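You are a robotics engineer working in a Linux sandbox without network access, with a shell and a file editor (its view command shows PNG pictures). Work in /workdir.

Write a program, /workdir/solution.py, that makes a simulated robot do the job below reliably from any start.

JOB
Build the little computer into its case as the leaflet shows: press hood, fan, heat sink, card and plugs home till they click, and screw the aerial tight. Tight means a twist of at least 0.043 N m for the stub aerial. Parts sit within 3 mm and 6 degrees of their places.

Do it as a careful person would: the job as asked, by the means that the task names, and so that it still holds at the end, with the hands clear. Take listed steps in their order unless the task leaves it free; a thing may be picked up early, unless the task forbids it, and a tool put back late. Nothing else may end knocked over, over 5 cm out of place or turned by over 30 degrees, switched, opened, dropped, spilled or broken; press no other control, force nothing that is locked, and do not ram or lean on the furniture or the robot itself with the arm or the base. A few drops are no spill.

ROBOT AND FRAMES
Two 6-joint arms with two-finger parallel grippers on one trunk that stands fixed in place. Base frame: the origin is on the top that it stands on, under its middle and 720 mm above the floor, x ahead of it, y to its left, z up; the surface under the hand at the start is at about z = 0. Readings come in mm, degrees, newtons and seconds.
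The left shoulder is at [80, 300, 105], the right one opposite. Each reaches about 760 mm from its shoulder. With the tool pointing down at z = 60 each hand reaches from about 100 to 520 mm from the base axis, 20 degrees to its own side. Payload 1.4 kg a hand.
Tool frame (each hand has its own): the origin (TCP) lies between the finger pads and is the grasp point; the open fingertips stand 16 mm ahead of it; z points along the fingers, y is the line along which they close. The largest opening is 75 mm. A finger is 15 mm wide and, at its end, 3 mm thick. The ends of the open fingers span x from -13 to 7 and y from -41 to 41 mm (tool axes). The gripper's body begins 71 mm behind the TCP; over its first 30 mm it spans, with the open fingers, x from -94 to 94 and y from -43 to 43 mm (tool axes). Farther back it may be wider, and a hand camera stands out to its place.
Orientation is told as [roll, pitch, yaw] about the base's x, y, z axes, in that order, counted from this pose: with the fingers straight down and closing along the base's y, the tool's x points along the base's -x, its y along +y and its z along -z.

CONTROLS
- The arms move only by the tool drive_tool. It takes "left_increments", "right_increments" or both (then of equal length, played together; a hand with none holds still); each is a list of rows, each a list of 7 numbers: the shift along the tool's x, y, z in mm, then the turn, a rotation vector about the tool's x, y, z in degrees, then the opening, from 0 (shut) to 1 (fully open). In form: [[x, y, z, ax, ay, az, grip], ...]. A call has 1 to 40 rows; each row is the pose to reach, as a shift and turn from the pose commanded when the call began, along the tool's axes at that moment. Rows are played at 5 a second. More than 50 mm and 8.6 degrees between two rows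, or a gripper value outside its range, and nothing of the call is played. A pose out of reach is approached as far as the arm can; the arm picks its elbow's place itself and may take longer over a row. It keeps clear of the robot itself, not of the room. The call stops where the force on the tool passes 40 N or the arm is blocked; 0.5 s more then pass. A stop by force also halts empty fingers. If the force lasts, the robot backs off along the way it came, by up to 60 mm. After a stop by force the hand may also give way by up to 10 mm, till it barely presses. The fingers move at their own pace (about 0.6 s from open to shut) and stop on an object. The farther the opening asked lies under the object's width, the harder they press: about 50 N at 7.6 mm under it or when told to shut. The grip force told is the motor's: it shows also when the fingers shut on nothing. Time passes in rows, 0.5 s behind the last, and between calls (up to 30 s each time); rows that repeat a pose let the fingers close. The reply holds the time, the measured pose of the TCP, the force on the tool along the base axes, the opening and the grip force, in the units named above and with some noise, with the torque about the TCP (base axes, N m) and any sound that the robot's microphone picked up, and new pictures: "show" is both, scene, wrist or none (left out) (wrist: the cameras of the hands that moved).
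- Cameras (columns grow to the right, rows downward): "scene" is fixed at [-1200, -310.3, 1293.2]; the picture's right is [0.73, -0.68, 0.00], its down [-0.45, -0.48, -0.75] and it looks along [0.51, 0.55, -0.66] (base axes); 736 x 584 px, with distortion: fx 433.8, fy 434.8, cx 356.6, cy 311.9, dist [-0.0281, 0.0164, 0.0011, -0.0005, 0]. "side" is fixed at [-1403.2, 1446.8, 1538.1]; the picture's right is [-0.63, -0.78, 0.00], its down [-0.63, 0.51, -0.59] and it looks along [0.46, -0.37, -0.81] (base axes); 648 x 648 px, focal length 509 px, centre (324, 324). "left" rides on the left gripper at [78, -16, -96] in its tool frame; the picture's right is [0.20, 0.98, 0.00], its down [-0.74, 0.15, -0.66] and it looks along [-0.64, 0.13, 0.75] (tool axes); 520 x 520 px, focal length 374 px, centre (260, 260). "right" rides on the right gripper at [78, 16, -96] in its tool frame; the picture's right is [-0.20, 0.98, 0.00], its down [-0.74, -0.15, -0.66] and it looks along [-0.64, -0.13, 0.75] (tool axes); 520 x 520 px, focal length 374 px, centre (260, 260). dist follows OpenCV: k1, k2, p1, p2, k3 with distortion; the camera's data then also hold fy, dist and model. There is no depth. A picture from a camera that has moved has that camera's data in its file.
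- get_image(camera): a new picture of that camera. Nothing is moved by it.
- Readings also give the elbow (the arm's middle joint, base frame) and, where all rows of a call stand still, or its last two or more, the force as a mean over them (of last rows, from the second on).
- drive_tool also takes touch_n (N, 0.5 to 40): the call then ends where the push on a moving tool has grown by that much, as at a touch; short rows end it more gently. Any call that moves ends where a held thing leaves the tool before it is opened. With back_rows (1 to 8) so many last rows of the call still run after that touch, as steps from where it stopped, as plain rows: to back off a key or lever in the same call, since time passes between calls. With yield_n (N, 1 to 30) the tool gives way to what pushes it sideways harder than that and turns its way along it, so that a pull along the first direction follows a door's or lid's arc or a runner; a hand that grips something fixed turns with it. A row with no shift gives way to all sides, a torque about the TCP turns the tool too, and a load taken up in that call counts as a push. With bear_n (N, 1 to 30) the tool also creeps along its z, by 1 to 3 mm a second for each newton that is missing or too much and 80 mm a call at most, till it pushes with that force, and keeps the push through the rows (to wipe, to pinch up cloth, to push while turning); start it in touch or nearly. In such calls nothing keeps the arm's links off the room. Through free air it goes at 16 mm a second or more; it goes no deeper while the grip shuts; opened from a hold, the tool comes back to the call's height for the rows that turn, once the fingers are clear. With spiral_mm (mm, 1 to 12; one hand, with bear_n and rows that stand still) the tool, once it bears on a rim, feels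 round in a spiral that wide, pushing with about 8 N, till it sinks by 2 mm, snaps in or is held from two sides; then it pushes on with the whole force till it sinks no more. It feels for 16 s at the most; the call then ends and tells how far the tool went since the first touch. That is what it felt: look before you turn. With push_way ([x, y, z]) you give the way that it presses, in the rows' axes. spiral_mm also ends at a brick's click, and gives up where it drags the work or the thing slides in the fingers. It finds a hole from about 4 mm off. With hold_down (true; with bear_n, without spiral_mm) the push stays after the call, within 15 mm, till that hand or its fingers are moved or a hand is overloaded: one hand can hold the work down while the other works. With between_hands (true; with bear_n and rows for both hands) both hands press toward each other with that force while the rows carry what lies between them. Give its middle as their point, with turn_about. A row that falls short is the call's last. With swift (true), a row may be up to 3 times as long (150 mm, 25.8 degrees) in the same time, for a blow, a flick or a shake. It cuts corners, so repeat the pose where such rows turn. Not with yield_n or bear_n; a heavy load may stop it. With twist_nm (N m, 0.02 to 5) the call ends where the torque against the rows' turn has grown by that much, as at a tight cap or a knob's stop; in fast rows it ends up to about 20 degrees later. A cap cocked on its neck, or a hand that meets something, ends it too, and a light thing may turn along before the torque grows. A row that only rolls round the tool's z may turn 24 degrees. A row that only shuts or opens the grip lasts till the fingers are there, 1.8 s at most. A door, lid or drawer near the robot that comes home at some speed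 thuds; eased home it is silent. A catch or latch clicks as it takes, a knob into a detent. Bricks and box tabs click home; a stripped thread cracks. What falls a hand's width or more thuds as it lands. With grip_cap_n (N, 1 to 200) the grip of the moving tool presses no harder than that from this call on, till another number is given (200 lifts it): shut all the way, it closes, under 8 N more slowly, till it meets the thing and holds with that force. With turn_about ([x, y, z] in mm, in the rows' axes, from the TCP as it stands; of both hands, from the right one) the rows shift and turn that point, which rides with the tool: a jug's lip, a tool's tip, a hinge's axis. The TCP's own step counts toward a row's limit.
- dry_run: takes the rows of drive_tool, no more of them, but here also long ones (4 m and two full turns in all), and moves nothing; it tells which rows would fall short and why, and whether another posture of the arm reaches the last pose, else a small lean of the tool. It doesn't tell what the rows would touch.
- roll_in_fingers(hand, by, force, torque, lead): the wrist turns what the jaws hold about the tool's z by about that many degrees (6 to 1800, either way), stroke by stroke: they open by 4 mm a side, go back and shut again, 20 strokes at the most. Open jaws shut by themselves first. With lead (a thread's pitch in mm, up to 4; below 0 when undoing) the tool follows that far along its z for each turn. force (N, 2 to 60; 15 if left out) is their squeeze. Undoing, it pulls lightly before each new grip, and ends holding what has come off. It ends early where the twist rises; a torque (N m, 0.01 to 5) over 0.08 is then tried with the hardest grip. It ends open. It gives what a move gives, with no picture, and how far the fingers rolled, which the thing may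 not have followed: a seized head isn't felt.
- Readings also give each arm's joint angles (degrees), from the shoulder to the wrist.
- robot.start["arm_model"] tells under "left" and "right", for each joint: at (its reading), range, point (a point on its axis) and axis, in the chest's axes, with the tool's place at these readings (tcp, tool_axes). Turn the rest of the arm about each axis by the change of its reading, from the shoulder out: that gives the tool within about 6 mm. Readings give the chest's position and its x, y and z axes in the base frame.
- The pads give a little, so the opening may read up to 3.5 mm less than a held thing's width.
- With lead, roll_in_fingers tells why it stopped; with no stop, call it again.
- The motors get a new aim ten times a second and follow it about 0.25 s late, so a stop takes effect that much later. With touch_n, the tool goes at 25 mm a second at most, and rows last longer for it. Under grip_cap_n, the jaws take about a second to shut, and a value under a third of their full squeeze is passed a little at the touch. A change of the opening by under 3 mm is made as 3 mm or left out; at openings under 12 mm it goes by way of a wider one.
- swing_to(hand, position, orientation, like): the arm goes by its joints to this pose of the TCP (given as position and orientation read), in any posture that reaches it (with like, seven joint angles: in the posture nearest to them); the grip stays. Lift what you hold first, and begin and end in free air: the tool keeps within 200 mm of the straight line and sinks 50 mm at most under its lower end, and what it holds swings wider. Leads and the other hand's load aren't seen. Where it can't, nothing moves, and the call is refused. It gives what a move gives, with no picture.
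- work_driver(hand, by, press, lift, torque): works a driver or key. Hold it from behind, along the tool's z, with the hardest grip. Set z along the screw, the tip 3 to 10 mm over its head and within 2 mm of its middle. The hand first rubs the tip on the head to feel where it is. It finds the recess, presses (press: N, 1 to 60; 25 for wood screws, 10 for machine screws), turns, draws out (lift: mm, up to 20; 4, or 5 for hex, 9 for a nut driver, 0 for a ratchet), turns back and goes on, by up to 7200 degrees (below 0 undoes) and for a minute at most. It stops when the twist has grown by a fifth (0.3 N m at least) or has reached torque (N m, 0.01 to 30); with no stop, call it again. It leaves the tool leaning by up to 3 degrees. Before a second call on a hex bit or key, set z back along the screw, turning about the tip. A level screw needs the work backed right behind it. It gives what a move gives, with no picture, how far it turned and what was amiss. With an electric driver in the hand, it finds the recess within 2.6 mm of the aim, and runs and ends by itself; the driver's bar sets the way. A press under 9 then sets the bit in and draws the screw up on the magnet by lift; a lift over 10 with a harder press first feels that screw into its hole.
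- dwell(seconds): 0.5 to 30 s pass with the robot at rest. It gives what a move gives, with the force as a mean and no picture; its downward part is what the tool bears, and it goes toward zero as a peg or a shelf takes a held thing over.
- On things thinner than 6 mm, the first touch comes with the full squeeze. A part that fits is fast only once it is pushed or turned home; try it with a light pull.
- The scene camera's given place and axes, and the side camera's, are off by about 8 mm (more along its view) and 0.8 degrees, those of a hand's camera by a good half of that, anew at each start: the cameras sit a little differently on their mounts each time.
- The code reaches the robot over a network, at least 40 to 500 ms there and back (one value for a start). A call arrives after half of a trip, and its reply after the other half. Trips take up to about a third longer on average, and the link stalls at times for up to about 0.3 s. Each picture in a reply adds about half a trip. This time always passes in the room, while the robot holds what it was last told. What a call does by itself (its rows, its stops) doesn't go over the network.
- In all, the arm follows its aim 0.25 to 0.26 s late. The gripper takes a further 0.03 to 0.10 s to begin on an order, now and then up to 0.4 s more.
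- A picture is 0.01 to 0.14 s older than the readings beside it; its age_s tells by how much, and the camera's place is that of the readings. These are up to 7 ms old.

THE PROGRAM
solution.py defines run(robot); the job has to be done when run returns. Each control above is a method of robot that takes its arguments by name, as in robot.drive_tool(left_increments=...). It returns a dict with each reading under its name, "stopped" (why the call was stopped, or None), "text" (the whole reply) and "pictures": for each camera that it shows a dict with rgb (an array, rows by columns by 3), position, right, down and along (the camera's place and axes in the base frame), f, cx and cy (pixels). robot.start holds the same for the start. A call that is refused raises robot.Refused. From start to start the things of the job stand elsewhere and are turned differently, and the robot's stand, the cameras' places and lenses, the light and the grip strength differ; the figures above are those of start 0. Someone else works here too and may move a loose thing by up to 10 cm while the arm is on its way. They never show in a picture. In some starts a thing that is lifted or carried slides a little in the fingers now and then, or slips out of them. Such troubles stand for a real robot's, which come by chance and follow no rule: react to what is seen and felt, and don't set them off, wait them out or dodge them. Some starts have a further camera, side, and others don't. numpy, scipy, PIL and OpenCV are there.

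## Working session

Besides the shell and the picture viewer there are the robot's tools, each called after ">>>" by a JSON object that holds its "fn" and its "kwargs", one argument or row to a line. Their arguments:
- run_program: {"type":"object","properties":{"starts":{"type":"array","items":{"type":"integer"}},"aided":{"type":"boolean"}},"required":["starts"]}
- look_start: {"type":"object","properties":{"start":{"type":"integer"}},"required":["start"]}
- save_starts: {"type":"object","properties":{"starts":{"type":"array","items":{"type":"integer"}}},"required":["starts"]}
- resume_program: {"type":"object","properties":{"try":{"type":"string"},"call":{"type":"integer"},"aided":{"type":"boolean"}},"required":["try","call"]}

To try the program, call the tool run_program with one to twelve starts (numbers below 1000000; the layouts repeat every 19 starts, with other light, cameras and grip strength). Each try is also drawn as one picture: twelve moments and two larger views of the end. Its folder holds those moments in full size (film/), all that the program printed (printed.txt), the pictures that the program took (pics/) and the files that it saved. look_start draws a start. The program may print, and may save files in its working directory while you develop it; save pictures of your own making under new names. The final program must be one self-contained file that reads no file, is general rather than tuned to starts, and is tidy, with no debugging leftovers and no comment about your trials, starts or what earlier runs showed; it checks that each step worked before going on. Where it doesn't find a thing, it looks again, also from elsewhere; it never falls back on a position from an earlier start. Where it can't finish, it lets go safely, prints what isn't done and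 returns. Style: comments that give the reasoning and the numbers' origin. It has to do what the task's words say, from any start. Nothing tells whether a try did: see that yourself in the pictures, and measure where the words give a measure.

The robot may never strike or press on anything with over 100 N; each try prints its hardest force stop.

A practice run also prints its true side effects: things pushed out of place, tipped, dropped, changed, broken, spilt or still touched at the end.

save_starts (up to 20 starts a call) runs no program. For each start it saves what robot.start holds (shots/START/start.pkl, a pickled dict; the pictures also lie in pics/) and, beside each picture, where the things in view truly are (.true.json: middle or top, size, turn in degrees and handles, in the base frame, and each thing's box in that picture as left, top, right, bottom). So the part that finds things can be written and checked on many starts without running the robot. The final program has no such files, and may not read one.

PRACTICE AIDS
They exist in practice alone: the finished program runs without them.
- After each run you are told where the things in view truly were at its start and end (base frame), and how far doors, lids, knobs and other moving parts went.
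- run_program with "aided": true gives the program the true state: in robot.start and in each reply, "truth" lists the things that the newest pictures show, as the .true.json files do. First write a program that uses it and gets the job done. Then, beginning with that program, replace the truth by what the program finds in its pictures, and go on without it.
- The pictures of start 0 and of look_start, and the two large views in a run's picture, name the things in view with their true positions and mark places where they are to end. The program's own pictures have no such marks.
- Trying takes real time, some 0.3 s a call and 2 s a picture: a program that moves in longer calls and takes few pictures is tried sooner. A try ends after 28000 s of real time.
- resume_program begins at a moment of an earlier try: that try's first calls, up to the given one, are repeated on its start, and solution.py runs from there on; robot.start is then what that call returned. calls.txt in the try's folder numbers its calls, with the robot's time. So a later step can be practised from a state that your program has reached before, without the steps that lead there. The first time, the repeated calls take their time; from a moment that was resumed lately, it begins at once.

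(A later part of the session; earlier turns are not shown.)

```bash
cd /workdir; cat src/p5_find.py src/p6_plan.py
```

```text
# ---------------------------------------------------------------------------------------------
# Finding things. Colours are given as Picture.tint gives them: a mean, and how widely it varies.

TABLE = (0, 0, 0), (0.06, 0.08, 0.7)
GREY = (-0.12, 0.29, -0.3), (0.07, 0.1, 0.45)
DARK = (-0.12, 0.27, -0.6), (0.12, 0.15, 0.6)
YELLOW = (-0.05, -0.4, 0.3), (0.1, 0.25, 0.5)
PURPLE = (0.06, 0.48, -0.3), (0.12, 0.13, 0.5)
TEAL = (-0.78, 0.27, 0), (0.25, 0.11, 0.7)
COPPER = (0.38, -0.1, -0.1), (0.18, 0.15, 0.6)
ORANGE = (0.55, -0.37, -0.1), (0.17, 0.23, 0.6)
GREEN = (-0.62, -0.08, -0.3), (0.28, 0.22, 0.7)
RED = (0.97, 0.08, -0.3), (0.23, 0.23, 0.7)
WOOD = (0.15, -0.06, 0), (0.07, 0.09, 0.5)


def dots(xs, ys):
    return np.array(list(itertools.product(xs, ys)), float)


def rim(width, depth):
    return np.delete(dots((-width / 2, 0, width / 2), (-depth / 2, 0, depth / 2)), 4, 0)


# How each thing looks from above: a colour, a height, and where at that height it shows.
PATTERNS = {
    "base": ((GREY, 10, rim(134, 84)), (YELLOW, 10, dots((-26.3, 26.3), [-38.5])), (TABLE, 0, rim(175, 125))),
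    "holder": ((RED, 66, dots((-33, -23), [-20])), (WOOD, 12, rim(92, 62)), (TABLE, 0, rim(135, 105))),
    "board": ((PURPLE, 2, rim(74, 46)), (TABLE, 0, rim(108, 76))),
    "heat sink": ((COPPER, 16, dots((-6, 0, 6), (-6, 0, 6))), (TABLE, 6, circle(56, 8))),
    "card": ((GREEN, 23, dots((-12, -4, 4, 12), [0])), (DARK, 10, dots((-8, 8), [0])),
             (TABLE, 12, dots((-28, 28), [0])), (TABLE, 12, dots((-10, 10), (-20, 20)))),
    "hood": ((TEAL, 38, np.r_[dots((-50, 3, 50), (-22, 0, 22)), dots((-35, -18), [18])]), (TABLE, 25, rim(150, 100))),
    "fan": ((ORANGE, 13, circle(9, 4)), (DARK, 15, rim(27, 27)), (TABLE, 6, circle(70, 8))),
}


class Finder(Cell):
    GRID = 2.5    # of the search for a pattern
    FOUND = 0.3   # the least merit of a sighting; other things and the leaflet's drawings stay under it
    # Postures that look down from about 380 mm. The hand hides a third of each picture, so they
    # overlap well; a second round looks from elsewhere. A wall may stand beside the table, so they
    # keep within 150 mm of the shoulder's side, and the outer ones serve only work that lies out there.
    ROUNDS = ([(45, -20, 105, 75, 50, 90), (22, -20, 105, 75, 50, 100), (0, -20, 105, 82, 50, 90), (-15, -20, 105, 82, 70, 90),
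               (-15, -30, 112, 82, 70, 110), (60, -20, 105, 82, 130, -110), (30, -30, 112, 82, 110, -110)],
              [(30, -20, 105, 75, 50, 110), (0, -20, 105, 75, 50, 110), (-15, -20, 105, 75, 70, 110),
               (75, -20, 105, 82, 130, -90), (45, -20, 105, 82, 130, -90), (15, -20, 105, 82, 115, -90)])
    OUTER = [(turn, -20, 105, 75, 55, 90) for turn in (-45, -75, -105)]

    def __init__(self, robot):
        super().__init__(robot)
        self.merits = dict.fromkeys(PATTERNS, 0.0)  # of each thing's best sighting; 0 while it is to be found

    def hosts(self, name):
        """What the part stands on, from the table up."""
        parent = self.belief.parent[name]
        return self.hosts(parent) + [parent] if parent in PARTS else []

    def lose(self, name):
        root = (self.hosts(name) + [name])[0]
        self.merits[root] = 0.0
        return Missing(f"the {root} is not where it was")

    def match_pattern(self, side, picture, name):
        """How well a thing's pattern fits somewhere on the table (0 to 1), and where."""
        eye = self.belief.where(side + " eye")
        centre = eye[:2, 3] - eye[:2, 2] * eye[2, 3] / eye[2, 2]
        steps, pad = self.GRID * np.arange(-170, 171), 46
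        places = centre + np.stack(np.meshgrid(steps, steps, indexing="ij"), -1)
        size, layers, best = len(steps) - 2 * pad, [], (0.0, None)
        for colour, height, points in PATTERNS[name]:
            seen = carry(inv(eye), np.dstack([places, np.full(places.shape[:2], height)]))
            layers.append((picture.sample(picture.likeness(colour), picture.project(seen)) * picture.inside(seen), points))
        for yaw in range(0, 360 // len(PARTS[name].turns), 10):
            total = 1
            for layer, points in layers:
                shifts = np.round(points @ flat(yaw=yaw)[:2, :2].T / self.GRID).astype(int) + pad
                total = total * sum(layer[i:i + size, j:j + size] for i, j in shifts) / len(points)
            i, j = np.unravel_index(total.argmax(), total.shape)
            if total[i, j] > best[0]:
                best = total[i, j], flat(*places[i + pad, j + pad], 0, yaw)
        return best[0] ** (1 / len(layers)), best[1]

    def sight(self, side, picture, name):
        """Looks for a thing anywhere in the picture, by colour first and then by its edges."""
        belief, shape, eye = self.belief, PARTS[name].shape, side + " eye"
        likeness, guess = self.match_pattern(side, picture, name)
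        if likeness < 0.45:
            return
        # The guess lies on the right ray whatever the camera's error: only distance and tilt are in doubt.
        table, slopes = belief.relative(eye, "table")
        slopes, at = adjoint(inv(guess)) @ slopes, table @ guess
        doubt, ray = np.diag(slopes @ belief.cov @ slopes.T), np.r_[unit(inv(at)[:3, 3]), 0, 0, 0]
        cov = np.diag([16, 16, 0.1, doubt[3], doubt[4], (300 / shape.radius) ** 2]) + 1.5 * doubt[2] * np.outer(ray, ray)
        others = self.hiders(side, name)[-1:] + [(PARTS[rider].shape, at @ belief.relative(name, rider)[0], 3)
                                                for rider in self.known() if name in self.hosts(rider)]
        turns = HALVES if name in ("hood", "board") else (0,)  # their patterns hardly tell their ends apart
        fit = max((picture.search(shape, at @ flat(yaw=turn), cov, others) for turn in turns), key=lambda fit: fit.score)
        merit, same = likeness * fit.score, False
        print(f"   sight {name} {likeness:.2f} {fit.score:.2f}", (belief.where(eye) @ fit.at)[:3, 3].round())  #D
        if merit < self.FOUND:
            return
        if self.merits[name]:
            seen = min((fit.at @ flat(yaw=turn) for turn in PARTS[name].turns), key=lambda m: abs(diff(table @ belief.where(name), m)[5]))
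            apart = diff(table @ belief.where(name), seen)
            same = norm(apart[:2]) < 12 + 3.5 * np.sqrt(doubt[0] + doubt[1]) and abs(apart[5]) < 20
        if same:
            fit = picture.fit(shape, seen, seen, cov, others, (1, 0.8))
        elif merit > self.merits[name]:
            self.stand_on_table(name, inv(table) @ fit.at, 60)
        else:
            return
        belief.learn(eye, name, fit, 2 * self.floor_of(name, fit.at))
        self.merits[name] = max(self.merits[name], merit)

    def stand_on_table(self, name, at, doubt):
        yaw = np.degrees(np.arctan2(at[1, 0], at[0, 0]))
        self.belief.put(name, "table", flat(*at[:2, 3], 0, yaw), (doubt, doubt, 0.3, 0.15, 0.15, doubt / 2))
        for plug, place in IN_HOLDER.items():
            if name == "holder" and plug not in self.belief.parent:
                self.belief.put(plug, "holder", flat(*place), (0.5, 0.5, 0.3, 0.7, 0.7, 1.5))

    def wanted(self):
        """The things that stand on the table by themselves, or are thought to."""
        return [name for name in PATTERNS if self.belief.parent.get(name, "table") == "table"]

    def sweep(self, side, postures):
        """Looks for the things from each posture; returns what map_clutter needs of each view."""
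        views = []
        self.park(OTHER[side])
        for joints in np.array(postures, float):
            self.travel(side, joints, grip=0, show="wrist")
            picture = self.picture(side)
            self.robot.note("survey", side=side)  #D
            views.append((side, self.arms[side].joints, Lens(self.arms[side].reply["pictures"][side]), picture.bare()))
            for name in self.wanted():
                self.sight(side, picture, name)
        return views

    def survey(self):
        """Sweeps both hand cameras over the table, to find the things and the room between them."""
        views = []
        self.merits = {name: min(merit, self.FOUND) for name, merit in self.merits.items()}
        for postures in self.ROUNDS:
            views += self.sweep("left", postures) + self.sweep("right", postures)
            aside = self.belief.where("base")[1, 3] if self.merits["base"] else 0
            if abs(aside) > 200:
                views += self.sweep("left" if aside > 0 else "right", self.OUTER)
            if all(self.merits[name] for name in self.wanted()):
                break
        self.map_clutter(views)

    def map_clutter(self, views):
        """Wherever no view shows bare table and no known thing stands, something else does. It is
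        taken to rise from its rim as steeply as the leaflets on their stands."""
        floor = np.dstack([self.MAP, np.zeros(self.MAP.shape[:2])])
        votes = np.zeros(self.MAP.shape[:2])
        for side, joints, lens, mask in views:
            mount, on_hand = self.belief.local[side + " eye"], carry(inv(self.belief.tool_at(side, joints)), floor)
            seen = carry(inv(mount), on_hand)
            in_view = lens.inside(seen)
            in_view[in_view] = ~hand_shape(0).hides(mount[:3, 3], on_hand[in_view], 4)
            # Each thing hides some table behind it, so a view of bare table counts for more.
            votes += in_view * (3.0 * lens.sample(mask, lens.project(seen), cv2.INTER_NEAREST) - 1)
        bare = np.uint8(votes > 0)
        for name in self.known():
            outline = cv2.convexHull(np.int32(np.transpose(self.cells(carry(self.belief.where(name), PARTS[name].shape.sparse))[::-1])))
            cv2.fillConvexPoly(bare, outline, 1)
            cv2.polylines(bare, [outline], True, 1, 5)
        covered = cv2.morphologyEx(1 - bare, cv2.MORPH_OPEN, np.ones((2, 2)))
        # The leaflets face the robot: all along their sides they rise with x from their foot.
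        rows = np.arange(len(covered))[:, None]
        foot = np.maximum.accumulate(np.where(cv2.morphologyEx(covered, cv2.MORPH_OPEN, np.ones((25, 25))), 0, rows))
        depth = 5 * np.maximum(cv2.distanceTransform(covered, cv2.DIST_L2, 3), (rows - foot) * (foot > 0))
        self.clutter = np.where(covered, np.minimum(20 + 1.3 * depth, 200), -np.inf)


# ---------------------------------------------------------------------------------------------
# Choosing a hand and a hold.

@dataclass(eq=False)
class Hold:
    side: str
    grasp: np.ndarray  # the tool in the part's frame
    width: float
    lean: float = 0.0  # from upright, about the line along which the fingers close


@dataclass
class Plan:
    merit: float
    hold: Hold
    host: str         # what the part is put on ...
    seat: np.ndarray  # ... and where


class Planner(Finder):
    EASY = 12.0   # the ease of a pose that leaves nothing to wish for
    SPARE = 14    # how much wider than a part the fingers open to take it
    HOVER = 4.5   # how far over its pins, socket or stud a part is lined up
    LEANING = 0.2  # the ease that a degree of lean costs, in taking and again in pressing
    # A closer look may change the joints' angles by up to this much; the arm should have room for most of it.
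    SWAY = np.array([(a, 0, 0, 0, b, 0) for a in (1.3, -1.3) for b in (2.5, -2.5)]
                    + [(0, 1.3, 2, 2.5, 0, 0), (0, -1.3, 2, 2.5, 0, 0), (0, 1.3, -2, -2.5, 0, 0)])

    def __init__(self, robot):
        super().__init__(robot)
        self.hold = None  # the last one that was taken
        self.failed = []  # the holds that went wrong with the present part

    def holds(self, part):
        # Beyond 35 degrees of lean the gripper's body or its camera would come down on the table.
        for side, (x, y, z, yaw, width), flip, lean in itertools.product(self.arms, part.holds, HALVES, (0, 10, -10, 20, -20, 28, -28, 35, -35)):
            # A leaning finger's end dips by half its width times the sine.
            tips = flat(x, y, z + 6.3 * abs(np.sin(np.radians(lean))), yaw + flip)
            yield Hold(side, tips @ DOWN @ pose(turn=(0, lean, 0)) @ pose(-TIPS), width, abs(lean))

    def blame(self, hold):
        """What speaks against a hold because it, or one like it, has gone wrong."""
        return sum(np.interp(norm(diff(old.grasp, hold.grasp)[3:]), (0, 40), (7, 0)) for old in self.failed if old.side == hold.side)

    def ease(self, part, hold, at, rise, spare):
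        """How well the hand stands with the part at this pose, and rise over it: the least of its
        joints' slack (degrees) and of twice the room round its fingers (mm). It must be over 0."""
        arm, tool, least = self.arms[hold.side], at @ hold.grasp, self.EASY
        for up in (rise, 0):
            joints = self.belief.joints_for(hold.side, raised(tool, up))
            least = min(least, arm.slack(joints) - 1)
            if least < 0:
                return least
        least = min(least, (158 - joints[2]) / 3)  # a tightly folded arm is near its own stand
        hands = [hand_shape(min(round(hold.width + more), 75)) for more in (0, spare)]
        least = min(least, 2 * min(gap(hand, tool, *other, 8) for other in self.obstacles([part.name]) for hand in hands) - 1)
        # The map takes shadows for things too, so it only speaks against a pose, and rules none out.
        return least / (1 + max(self.intrusion(carry(tool, hands[1].sparse)) + 10, 0) / 10)

    def is_loose(self, part):
        return self.belief.parent[part.name] == "table"

    def clearing(self, part, hold):
        """How far the hand must rise from a hold for its fingers to be 8 mm over the part's top."""
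        return part.shape.high[2] + 8 - carry(hold.grasp, TIPS)[2]

    def gets_there(self, hold, at, rise, slant, sway):
        """Asks the arm whether it can come to work on a part at this pose, and from rise over it.
        Only the arm knows how near it comes to its own stand, the mast and the other arm."""
        side, arm, goal = hold.side, self.arms[hold.side], at @ hold.grasp

        def passes(stops, way=()):
            return arm.passes([arm.forward(q) for q in arm.through([arm.aimed()] + stops, 150, 25) + list(way)])

        try:
            top, hover = self.above(side, goal, rise, slant), self.reach(side, raised(goal, rise, slant), 25, 5)
            way = np.vstack([hover, hover + sway * self.SWAY, self.reach(side, goal) + sway * self.SWAY])
            way = np.clip(way, arm.limits[0] + 1, arm.limits[1] - 1)
            # A route takes long to find, so first the straight way is tried, if it is open.
            return (passes([top], way) or not passes([top])) and passes(self.route(side, top), way)
        except Trouble:
            return False

    def takes(self, part):
        """The holds by which the part can be taken as it stands, with their merits, the best first."""
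        if part.name in self.held.values():
            return [(0.0, Hold(self.hold.side, inv(self.belief.local[part.name]), self.hold.width))]
        eases = [(self.ease(part, hold, self.belief.where(part.name), 20, self.SPARE), hold) for hold in self.holds(part)]
        takes = [(min(ease - self.EASY / 2, 0) - self.LEANING * hold.lean - self.blame(hold), hold) for ease, hold in eases if ease > 0]
        return sorted(takes, key=lambda take: -take[0])

    def seatings(self, part, takes):
        """The plans that put the part in its place by one of these holds, the best first."""
        plans = []
        for (merit, hold), turn in itertools.product(takes, part.turns):
            seat = flat(*part.seat, turn)
            ease = self.ease(part, hold, self.belief.where(part.host) @ seat, part.clear, 6)
            if ease > 0:
                plans.append(Plan(merit + ease - self.LEANING * hold.lean, hold, part.host, seat))
        return sorted(plans, key=lambda plan: -plan.merit)

    def free_spots(self, part):
        """Poses on the table with 15 mm of bare table round the part, the nearest first."""
        here, things = self.belief.where(part.name), self.obstacles([part.name])
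        # Only between the other things is there sure to be table; a wall has its colour too.
        ys = [self.belief.where(name)[1, 3] for name in self.known()]
        spots = dots(range(120, 461, 30), np.arange(min(ys) - 30, max(ys) + 31, 30))
        spots = spots[norm(np.abs(spots) - (60, 300)) > 170]
        size = part.shape.high - part.shape.low + 30
        floor = level(dots(*(np.linspace(-s / 2, s / 2, int(s / 8) + 2) for s in size[:2])), (0, 0), 0)
        for spot, yaw in itertools.product(spots[np.argsort(norm(spots - here[:2, 3]))], range(0, 360 // len(part.turns), 30)):
            at = flat(*spot, 0, yaw)
            if self.intrusion(carry(at, floor)) < 0 and all(gap(part.shape, at, *other, 20) >= 20 for other in things):
                yield at

    def relays(self, part, firsts, seconds):
        """Plans that set the part down where it can be taken anew for its place, each with that
        second hold. They come as the spots do, the easy ones at once and the others at the end."""
        others = []
        for at in self.free_spots(part) if firsts and seconds else ():
            puts = [(self.ease(part, hold, at, 25, 7), merit, hold) for merit, hold in firsts]
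            for (put, merit, hold), second in itertools.product([put for put in puts if put[0] > 1], seconds):
                take = self.ease(part, second.hold, at, 20, self.SPARE)
                total = merit + second.merit + min(put - self.EASY / 2, 0) + min(take - self.EASY / 2, 0)
                if take > 1 and total > firsts[0][0] + seconds[0].merit - 1:
                    yield Plan(total, hold, "table", at), second.hold
                elif take > 1:
                    others.append((Plan(total, hold, "table", at), second.hold))
        yield from sorted(others, key=lambda other: -other[0].merit)

    def best_plan(self, part, sway):
        """A wrist rolls only 118 degrees each way, so a part that fits one way round may have
        to be set down and taken again; that is also worth it for much more ease."""
        @functools.cache
        def can_take(hold):
            return self.held[hold.side] or self.gets_there(hold, self.belief.where(part.name), self.clearing(part, hold), self.is_loose(part), sway)

        def can_put(plan):
            return self.gets_there(plan.hold, self.belief.where(plan.host) @ plan.seat, part.clear, False, sway)

        takes = self.takes(part)
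        direct = next((plan for plan in self.seatings(part, takes) if can_take(plan.hold) and can_put(plan)), None)
        if part.name in IN_HOLDER or direct and direct.merit > 2:
            return direct
        firsts = list(itertools.islice((take for take in takes if can_take(take[1])), 3))
        seconds = self.seatings(part, [(-self.LEANING * hold.lean, hold) for hold in self.holds(part)]) if firsts else []
        for relay, second in itertools.islice(self.relays(part, firsts, list(itertools.islice(filter(can_put, seconds), 4))), 40):
            if direct and relay.merit < direct.merit + 4:
                break
            if can_put(relay) and self.gets_there(second, relay.seat, self.clearing(part, second), True, sway):
                return relay
        return direct

    def choose(self, part):
        for side in self.arms:
            self.park(side)
        for sway in (0.7, 0.35, 0.1):
            plan = self.best_plan(part, sway)
            if plan:
                print("SWAY", sway)  #D
                return plan
        raise Missing(f"no hand can bring the {part.name} to its place")
```

```bash
cd /workdir; cat src/p3_arm.py
```

```text
# ---------------------------------------------------------------------------------------------
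# An arm as its motors read it.

class Arm:
    JOINTS = [0, 1, 3, 4, 5, 6]  # the third of the seven that are listed does not move
    # Friction stops each joint this far short of its aim. The amount repeats well, so a joint
    # that always arrives from the same side, aimed that much beyond, lands within 0.1 degrees.
    LAG = np.array([0.38, 0.95, 0.75, 0.58, 0.75, 0.6])
    # The sides to arrive from: those of a hand that sinks; the first and fifth cancel sideways.
    ARRIVE = np.array([1, 1, 1, -1, 1, 1])
    RUN_UP = np.array([0.7, 1.1, 1.1, 1.1, 1.0, 0.9])  # longer than a joint's jerk as it breaks loose
    JERK = 0.3  # a joint that breaks loose jumps about this far: smaller moves are left out
    STIFFNESS = np.array([1.4, 1.4, 1.4, 0.175, 0.175, 0.175])  # N m a degree, from lag and force readings

    def __init__(self, robot, side):
        self.robot, self.side = robot, side
        model, chest = robot.start["arm_model"][side], robot.start["chest position"]
        self.zero = np.array(model["at"])[self.JOINTS]
        self.points = np.array(model["point"])[self.JOINTS] + chest
        self.axes = unit(np.array(model["axis"])[self.JOINTS])
        self.limits = np.array(model["range"], float)[self.JOINTS].T
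        # Leaning back further or folding tighter, the arm would meet its own stand; at 12 degrees
        # the elbow is straight, and near that small moves of the tool need large ones of the joints.
        self.limits[0, 1], self.limits[:, 2], self.limits[1, 3] = -55, (22, 158), 86.5
        self.tool_at_zero = frame(np.transpose(model["tool_axes"]), np.add(model["tcp"], chest))
        self.clicks = 0
        self.read(robot.start)
        self.aim, self.doubt, self.grip = self.tool, 1.0, min(self.opening / WIDEST, 1)
        self.surprise = np.zeros(6)  #D

    def chain(self, joints):
        """The tool's pose, and a point and the axis of each joint."""
        m, points, axes = np.eye(4), [], []
        for point, axis, angle in zip(self.points, self.axes, joints - self.zero):
            points.append(carry(m, point))
            axes.append(m[:3, :3] @ axis)
            link = pose(turn=axis * angle)
            link[:3, 3] = point - link[:3, :3] @ point
            m = m @ link
        return m @ self.tool_at_zero, np.array(points), np.array(axes)

    def forward(self, joints):
        return self.chain(joints)[0]

    def guess(self, goal):
        """Joint angles that point the arm at a pose, with the elbow up."""
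        reach = goal[:2, 3] - self.points[0, :2]
        bearing, yaw = np.degrees(np.arctan2([reach[1], -goal[0, 1]], [reach[0], goal[1, 1]]))
        return np.array([bearing, 0, 0, 0, 0, wrap(bearing - yaw)]) * self.axes[0, 2] + (0, 20, 90, 70, 90, 0)

    def solve(self, goal, seed=None, margin=None):
        """Joint angles for a pose, or None. With a margin they keep so far inside their
        limits, and the tool leans as much as that needs."""
        joints, weights = np.array(self.guess(goal) if seed is None else seed, float), np.array([1, 1, 1, 0.5, 0.5, 0.5])
        for _ in range(25):
            tool, points, axes = self.chain(joints)
            error = weights * (np.kron(np.eye(2), tool[:3, :3]) @ diff(tool, goal))
            slopes = weights[:, None] * np.c_[np.radians(np.cross(axes, tool[:3, 3] - points)), axes].T
            held, allowed = np.zeros(6), np.zeros(6)
            for _ in range(1 if margin is None else 3):
                move = np.linalg.solve(slopes.T @ slopes + np.diag(0.002 + held), slopes.T @ error + held * allowed)
                move *= 25 / max(np.abs(move).max(), 25)
                if margin is not None:
                    clipped = np.clip(joints + move, self.limits[0] + margin, self.limits[1] - margin) - joints
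                    over = np.abs(clipped - move) > 1e-6
                    held[over], allowed[over] = 1e4, clipped[over]
            joints += move
            if np.abs(move).max() < 0.01:
                return joints if norm(error[:3]) < (0.1 if margin is None else 5) else None
        return None

    def slack(self, joints):
        """How far the joints stay from their limits, their lag allowed for."""
        return -np.inf if joints is None else (np.minimum(joints - self.limits[0], self.limits[1] - joints) - self.LAG).min()

    def read(self, reply):
        self.reply = reply
        self.clicks += any(line.startswith("heard") and ("snap" in line or "click" in line) for line in reply["text"].splitlines())
        roll, pitch, yaw = reply[self.side + "_orientation"]
        turned = flat(yaw=yaw) @ pose(turn=(0, pitch, 0)) @ pose(turn=(roll, 0, 0))
        self.tool = pose(reply[self.side + "_position"]) @ turned @ DOWN
        listed = np.array(reply[self.side + "_joint angles"])[self.JOINTS]
        solved = self.solve(self.tool, listed)  # the pose is told more finely than the angles
        self.joints = listed if solved is None else solved
        self.opening = reply[self.side + "_opening"]

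    def push(self):
        """The upward force on the tool; friction alone shows as up to 4 N."""
        return self.reply[self.side + "_ft_force"][2]

    def aimed(self):
        joints = self.solve(self.aim, self.joints)
        return self.joints if joints is None else joints

    def rows(self, poses):
        rows = [np.zeros(6)]
        for goal in poses:
            row = diff(self.aim, goal)
            # Beyond half a turn, the rotation vector must go on growing and not flip round.
            row[3:] = min(row[3:], row[3:] - 360 * unit(row[3:]), key=lambda turn: norm(turn - rows[-1][3:]))
            rows.append(row)
        return {self.side + "_increments": [row.tolist() + [self.grip] for row in rows[1:]]}

    def passes(self, poses):
        """Asks the arm whether it could play these poses, clear of its stops and of the robot itself."""
        some = poses[::-int(np.ceil(len(poses) / 40))][::-1]
        try:
            return "fall short" not in self.robot.dry_run(**self.rows(some))["text"]
        except self.robot.Refused:
            return False

    def drive(self, poses, grip=None, **options):
        """Plays the poses as rows; tells whether all were played. Rows count from the pose last
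        commanded, which is not told, so it is kept in aim, and guessed anew after any stop."""
        if any(goal is not self.aim for goal in poses) and not self.passes(poses):
            print("   DRY", self.robot.dry)  #D
            raise Trouble(f"the {self.side} arm would fall short")
        self.grip = self.grip if grip is None else float(np.clip(grip, 0, 1))
        show = options.pop("show", "none")
        for first in range(0, len(poses), 40):
            part = poses[first:first + 40]
            options["show"] = show if first + 40 >= len(poses) else "none"
            try:
                self.read(self.robot.drive_tool(**self.rows(part), **options))
            except self.robot.Refused as refusal:
                raise Trouble(f"a move was refused: {refusal}") from refusal
            self.aim = part[-1]
            if self.reply["stopped"] or "out of reach" in self.reply["text"]:
                self.aim, self.doubt = self.tool, 1.0
                return False
        return True

    def steady(self):
        """Makes the aim certain again: a swing sets it, even one to where the tool already is."""
        place = {key: self.reply[f"{self.side}_{key}"] for key in ("position", "orientation")}
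        try:
            tool = self.tool
            self.read(self.robot.swing_to(hand=self.side, like=self.reply[self.side + "_joint angles"], **place))
            self.aim, self.doubt = tool, 0.1
        except self.robot.Refused:
            self.doubt = 1.0

    def between(self, start, end, stride, turn):
        count = 1
        while True:
            way = np.linspace(start, end, count + 1)
            tools = [self.forward(joints) for joints in way]
            steps = np.array([diff(a, b) for a, b in zip(tools, tools[1:])])
            excess = max(norm(steps[:, :3]).max() / stride, norm(steps[:, 3:]).max() / turn)
            if excess <= 1:
                return list(way[1:])
            count = max(count + 1, int(count * excess))

    def through(self, stops, stride=45, turn=8.2):
        """Joint angles from the first stop through the others, that move the tool by at most
        stride mm and turn degrees each (a row may have 50 and 8.6)."""
        return [joints for start, end in zip(stops, stops[1:]) for joints in self.between(start, end, stride, turn)]

    def follow(self, way, exact=False, **options):
        """Plays joint angles through free air. Where the joints end, less the lag that their
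        last motion leaves, shows what was really commanded. That is averaged into aim: each
        ending scatters by 0.15 degrees, and the lag changes by 0.3 over 30 degrees of travel."""
        expected = self.joints
        for joints in way:
            expected = np.clip(expected, joints - self.LAG, joints + self.LAG)
        doubt = self.doubt + min(norm(way[-1] - self.joints) / 100, 0.4) ** 2 + 0.003
        if not self.drive([self.forward(joints) for joints in way], **options):
            return False
        gain = 0 if self.push() > 6 else doubt / (doubt + (0.15 if exact else 0.5) ** 2)
        self.surprise = self.joints - expected  #D
        self.aim, self.doubt = self.forward(way[-1] + gain * (self.joints - expected)), doubt * (1 - gain)
        return True

    def leading(self, way):
        """Rows for a way that starts where the joints are. Each joint is aimed ahead by its lag from
        the first row on, so that all of them start together."""
        moves = np.diff(way, axis=0)
        ahead = self.LAG * np.clip(3 * moves / (np.abs(moves).mean(0) + 1e-9), -1, 1)
        return np.where(np.abs(moves).sum(0) > self.JERK, way[1:] + ahead, way[0])

    def rates(self, joints, point):
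        """How a point of the tool moves with each joint, in mm a degree."""
        tool, points, axes = self.chain(joints)
        return np.radians(np.cross(axes, carry(tool, point) - points))

    def load(self, joints, point, force):
        """How far beyond these angles to aim, for the joints' springs to press straight down with
        this force at a point of the tool. (An aim that only lies deeper would tilt the soft wrist.)"""
        return -force * np.degrees(self.rates(joints, point)[:, 2]) / 1000 / self.STIFFNESS

    def swing(self, joints, point, drop):
        """The joint angles after the shoulder alone has lowered a point of the tool by drop."""
        return joints - np.eye(6)[1] * drop / self.rates(joints, point)[1, 2]

    def landing(self, joints, point):
        """The rows that bring every joint to its angle from the usual side. Some run-ups are
        lengthened, so that the given point of the tool comes straight down."""
        sideways = (self.ARRIVE[:, None] * self.rates(joints, point))[:, :2].T
        longer = nnls(np.r_[sideways, np.diag([0.5, 9, 9, 0.3, 0.3, 9])], np.r_[-sideways @ self.RUN_UP, np.zeros(6)])[0]
        run_up = self.ARRIVE * (self.RUN_UP + longer)
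        rows = [-run_up - self.ARRIVE * self.LAG] * 2 + [self.ARRIVE * self.LAG - left * run_up for left in (0.85, 0.4, 0, 0)]
        return list(np.clip(joints + rows, self.limits[0] + 2, self.limits[1] - 2))


# ---------------------------------------------------------------------------------------------
# What is known: a tree of frames with one covariance over all of them (an error-state Kalman
# filter). A part hangs from the table, a hand or another part; a camera from its hand.

class Belief:
    # What a joint's gear gives under the hand's weight, in degrees for each mm of its lever.
    SAG = np.array([0, 0.0009, 0.0009, 0.006, 0.006, 0])
    BIAS = np.array([1.2, 1.2, 1.2, 1.5, 1.5, 2.5])  # the readings' lasting errors
    STRAY = np.array([0.12, 0.12, 0.12, 0.2, 0.2, 0.2])  # and those that change with the posture

    def __init__(self, arms):
        self.arms, self.slots, self.cov = arms, {}, np.zeros((0, 0))
        self.parent, self.local, self.errors, self.posture = {}, {}, {}, {}
        for side, arm in arms.items():
            self.put(side + " foot", "table", pose(arm.points[0]), (4, 4, 2, 0.5, 0.5, 0.5))
            camera = arm.robot.start["pictures"][side]
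            mount = inv(arm.tool) @ frame(np.c_[camera["right"], camera["down"], camera["along"]], camera["position"])
            self.put(side + " eye", side, mount, (2.5, 2.5, 5.5, 0.35, 0.35, 0.35))
            for kind, spread in (("bias", self.BIAS), ("stray", self.STRAY)):
                self.renew((side, kind), spread)
                self.errors[side, kind] = np.zeros(6)
            self.posture[side] = arm.joints

    def renew(self, key, spread):
        if key not in self.slots:
            self.slots[key] = slice(len(self.cov), len(self.cov) + 6)
            self.cov = np.pad(self.cov, (0, 6))
        self.cov[self.slots[key]] = self.cov[:, self.slots[key]] = 0
        self.loosen(key, spread)

    def loosen(self, key, spread):
        """Adds doubt: six standard deviations, or a covariance."""
        self.cov[self.slots[key], self.slots[key]] += np.diag(np.square(spread)) if np.ndim(spread) == 1 else spread

    def put(self, name, parent, local, spread):
        self.parent[name], self.local[name] = parent, local
        self.renew(name, spread)

    def attach(self, name, parent):
        """Hangs a frame from another parent, where it is."""
        local, slopes = self.relative(parent, name)
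        change = np.eye(len(self.cov))
        change[self.slots[name]] = slopes
        self.parent[name], self.local[name], self.cov = parent, local, change @ self.cov @ change.T

    def offsets(self, side, joints):
        tool, points, axes = self.arms[side].chain(joints)
        levers = (np.cross(carry(tool, np.array([-35, 0, -100])) - points, (0, 0, -1)) * axes).sum(1)
        return self.errors[side, "bias"] + self.errors[side, "stray"] + self.SAG * levers

    def stand(self, side):
        return self.local[side + " foot"] @ pose(-self.arms[side].points[0])

    def tool_at(self, side, joints):
        """Where the tool truly is when the joints read so."""
        return self.stand(side) @ self.arms[side].forward(joints + self.offsets(side, joints))

    def joints_for(self, side, goal, seed=None, margin=None):
        """What the joints must read for the tool to be truly at the goal, or None."""
        arm, goal = self.arms[side], inv(self.stand(side)) @ goal
        joints = arm.solve(goal, seed)
        if margin is None:
            return None if joints is None else joints - self.offsets(side, joints - self.offsets(side, joints))
        near = seed if joints is None else joints
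        return arm.solve(goal @ inv(arm.forward(near + self.offsets(side, near))) @ arm.forward(near), seed, margin)

    def where(self, name):
        if name == "table":
            return np.eye(4)
        if name in self.arms:
            return self.tool_at(name, self.arms[name].joints)
        return self.where(self.parent[name]) @ self.local[name]

    def slopes(self, name):
        """How the frame moves, in the table's axes, with each number of the state."""
        if name == "table":
            return np.zeros((6, len(self.cov)))
        if name in self.arms:
            out, (_, points, axes) = self.slopes(name + " foot"), self.arms[name].chain(self.arms[name].joints)
            out[:, self.slots[name, "bias"]] = out[:, self.slots[name, "stray"]] = np.c_[np.radians(np.cross(points, axes)), axes].T
        else:
            out = self.slopes(self.parent[name])
            out[:, self.slots[name]] = adjoint(self.where(name))
        return out

    def relative(self, a, b):
        """The pose of b in a, and how it moves with the state."""
        at = self.where(b)
        return inv(self.where(a)) @ at, adjoint(inv(at)) @ (self.slopes(b) - self.slopes(a))

    def moved(self, side):
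        """The passing errors fade over some 40 degrees of motion, and new ones come."""
        joints, key = self.arms[side].joints, (side, "stray")
        kept = np.exp(-norm(joints - self.posture[side]) / 40 - 0.02)
        self.errors[key] *= kept
        self.cov[self.slots[key]] *= kept
        self.cov[:, self.slots[key]] *= kept
        self.loosen(key, self.STRAY * np.sqrt(1 - kept ** 2))
        self.posture[side] = joints

    def learn(self, eye, name, fit, floor):
        """Takes in a fit. No fit is better than the shape's sizes are: floor is its least covariance."""
        at, slopes = self.relative(eye, name)
        soften = np.linalg.inv(np.eye(6) + fit.info @ floor)
        info, evidence = soften @ fit.info, soften @ (fit.info @ diff(at, fit.at) + fit.pull)
        gain = self.cov @ slopes.T @ np.linalg.inv(np.eye(6) + info @ slopes @ self.cov @ slopes.T)
        change = gain @ evidence
        self.cov -= gain @ info @ slopes @ self.cov
        self.cov = (self.cov + self.cov.T) / 2
        for key, slot in self.slots.items():
            if key in self.local:
                self.local[key] = self.local[key] @ step(change[slot])
            else:
                self.errors[key] += change[slot]
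        for side, arm in self.arms.items():
            # The wrist's pitch cannot be aimed over 86.5 degrees, and may stick where it truly is at 88.
            arm.limits[1, 3] = min(86.5, 88 - self.errors[side, "bias"][3])
```

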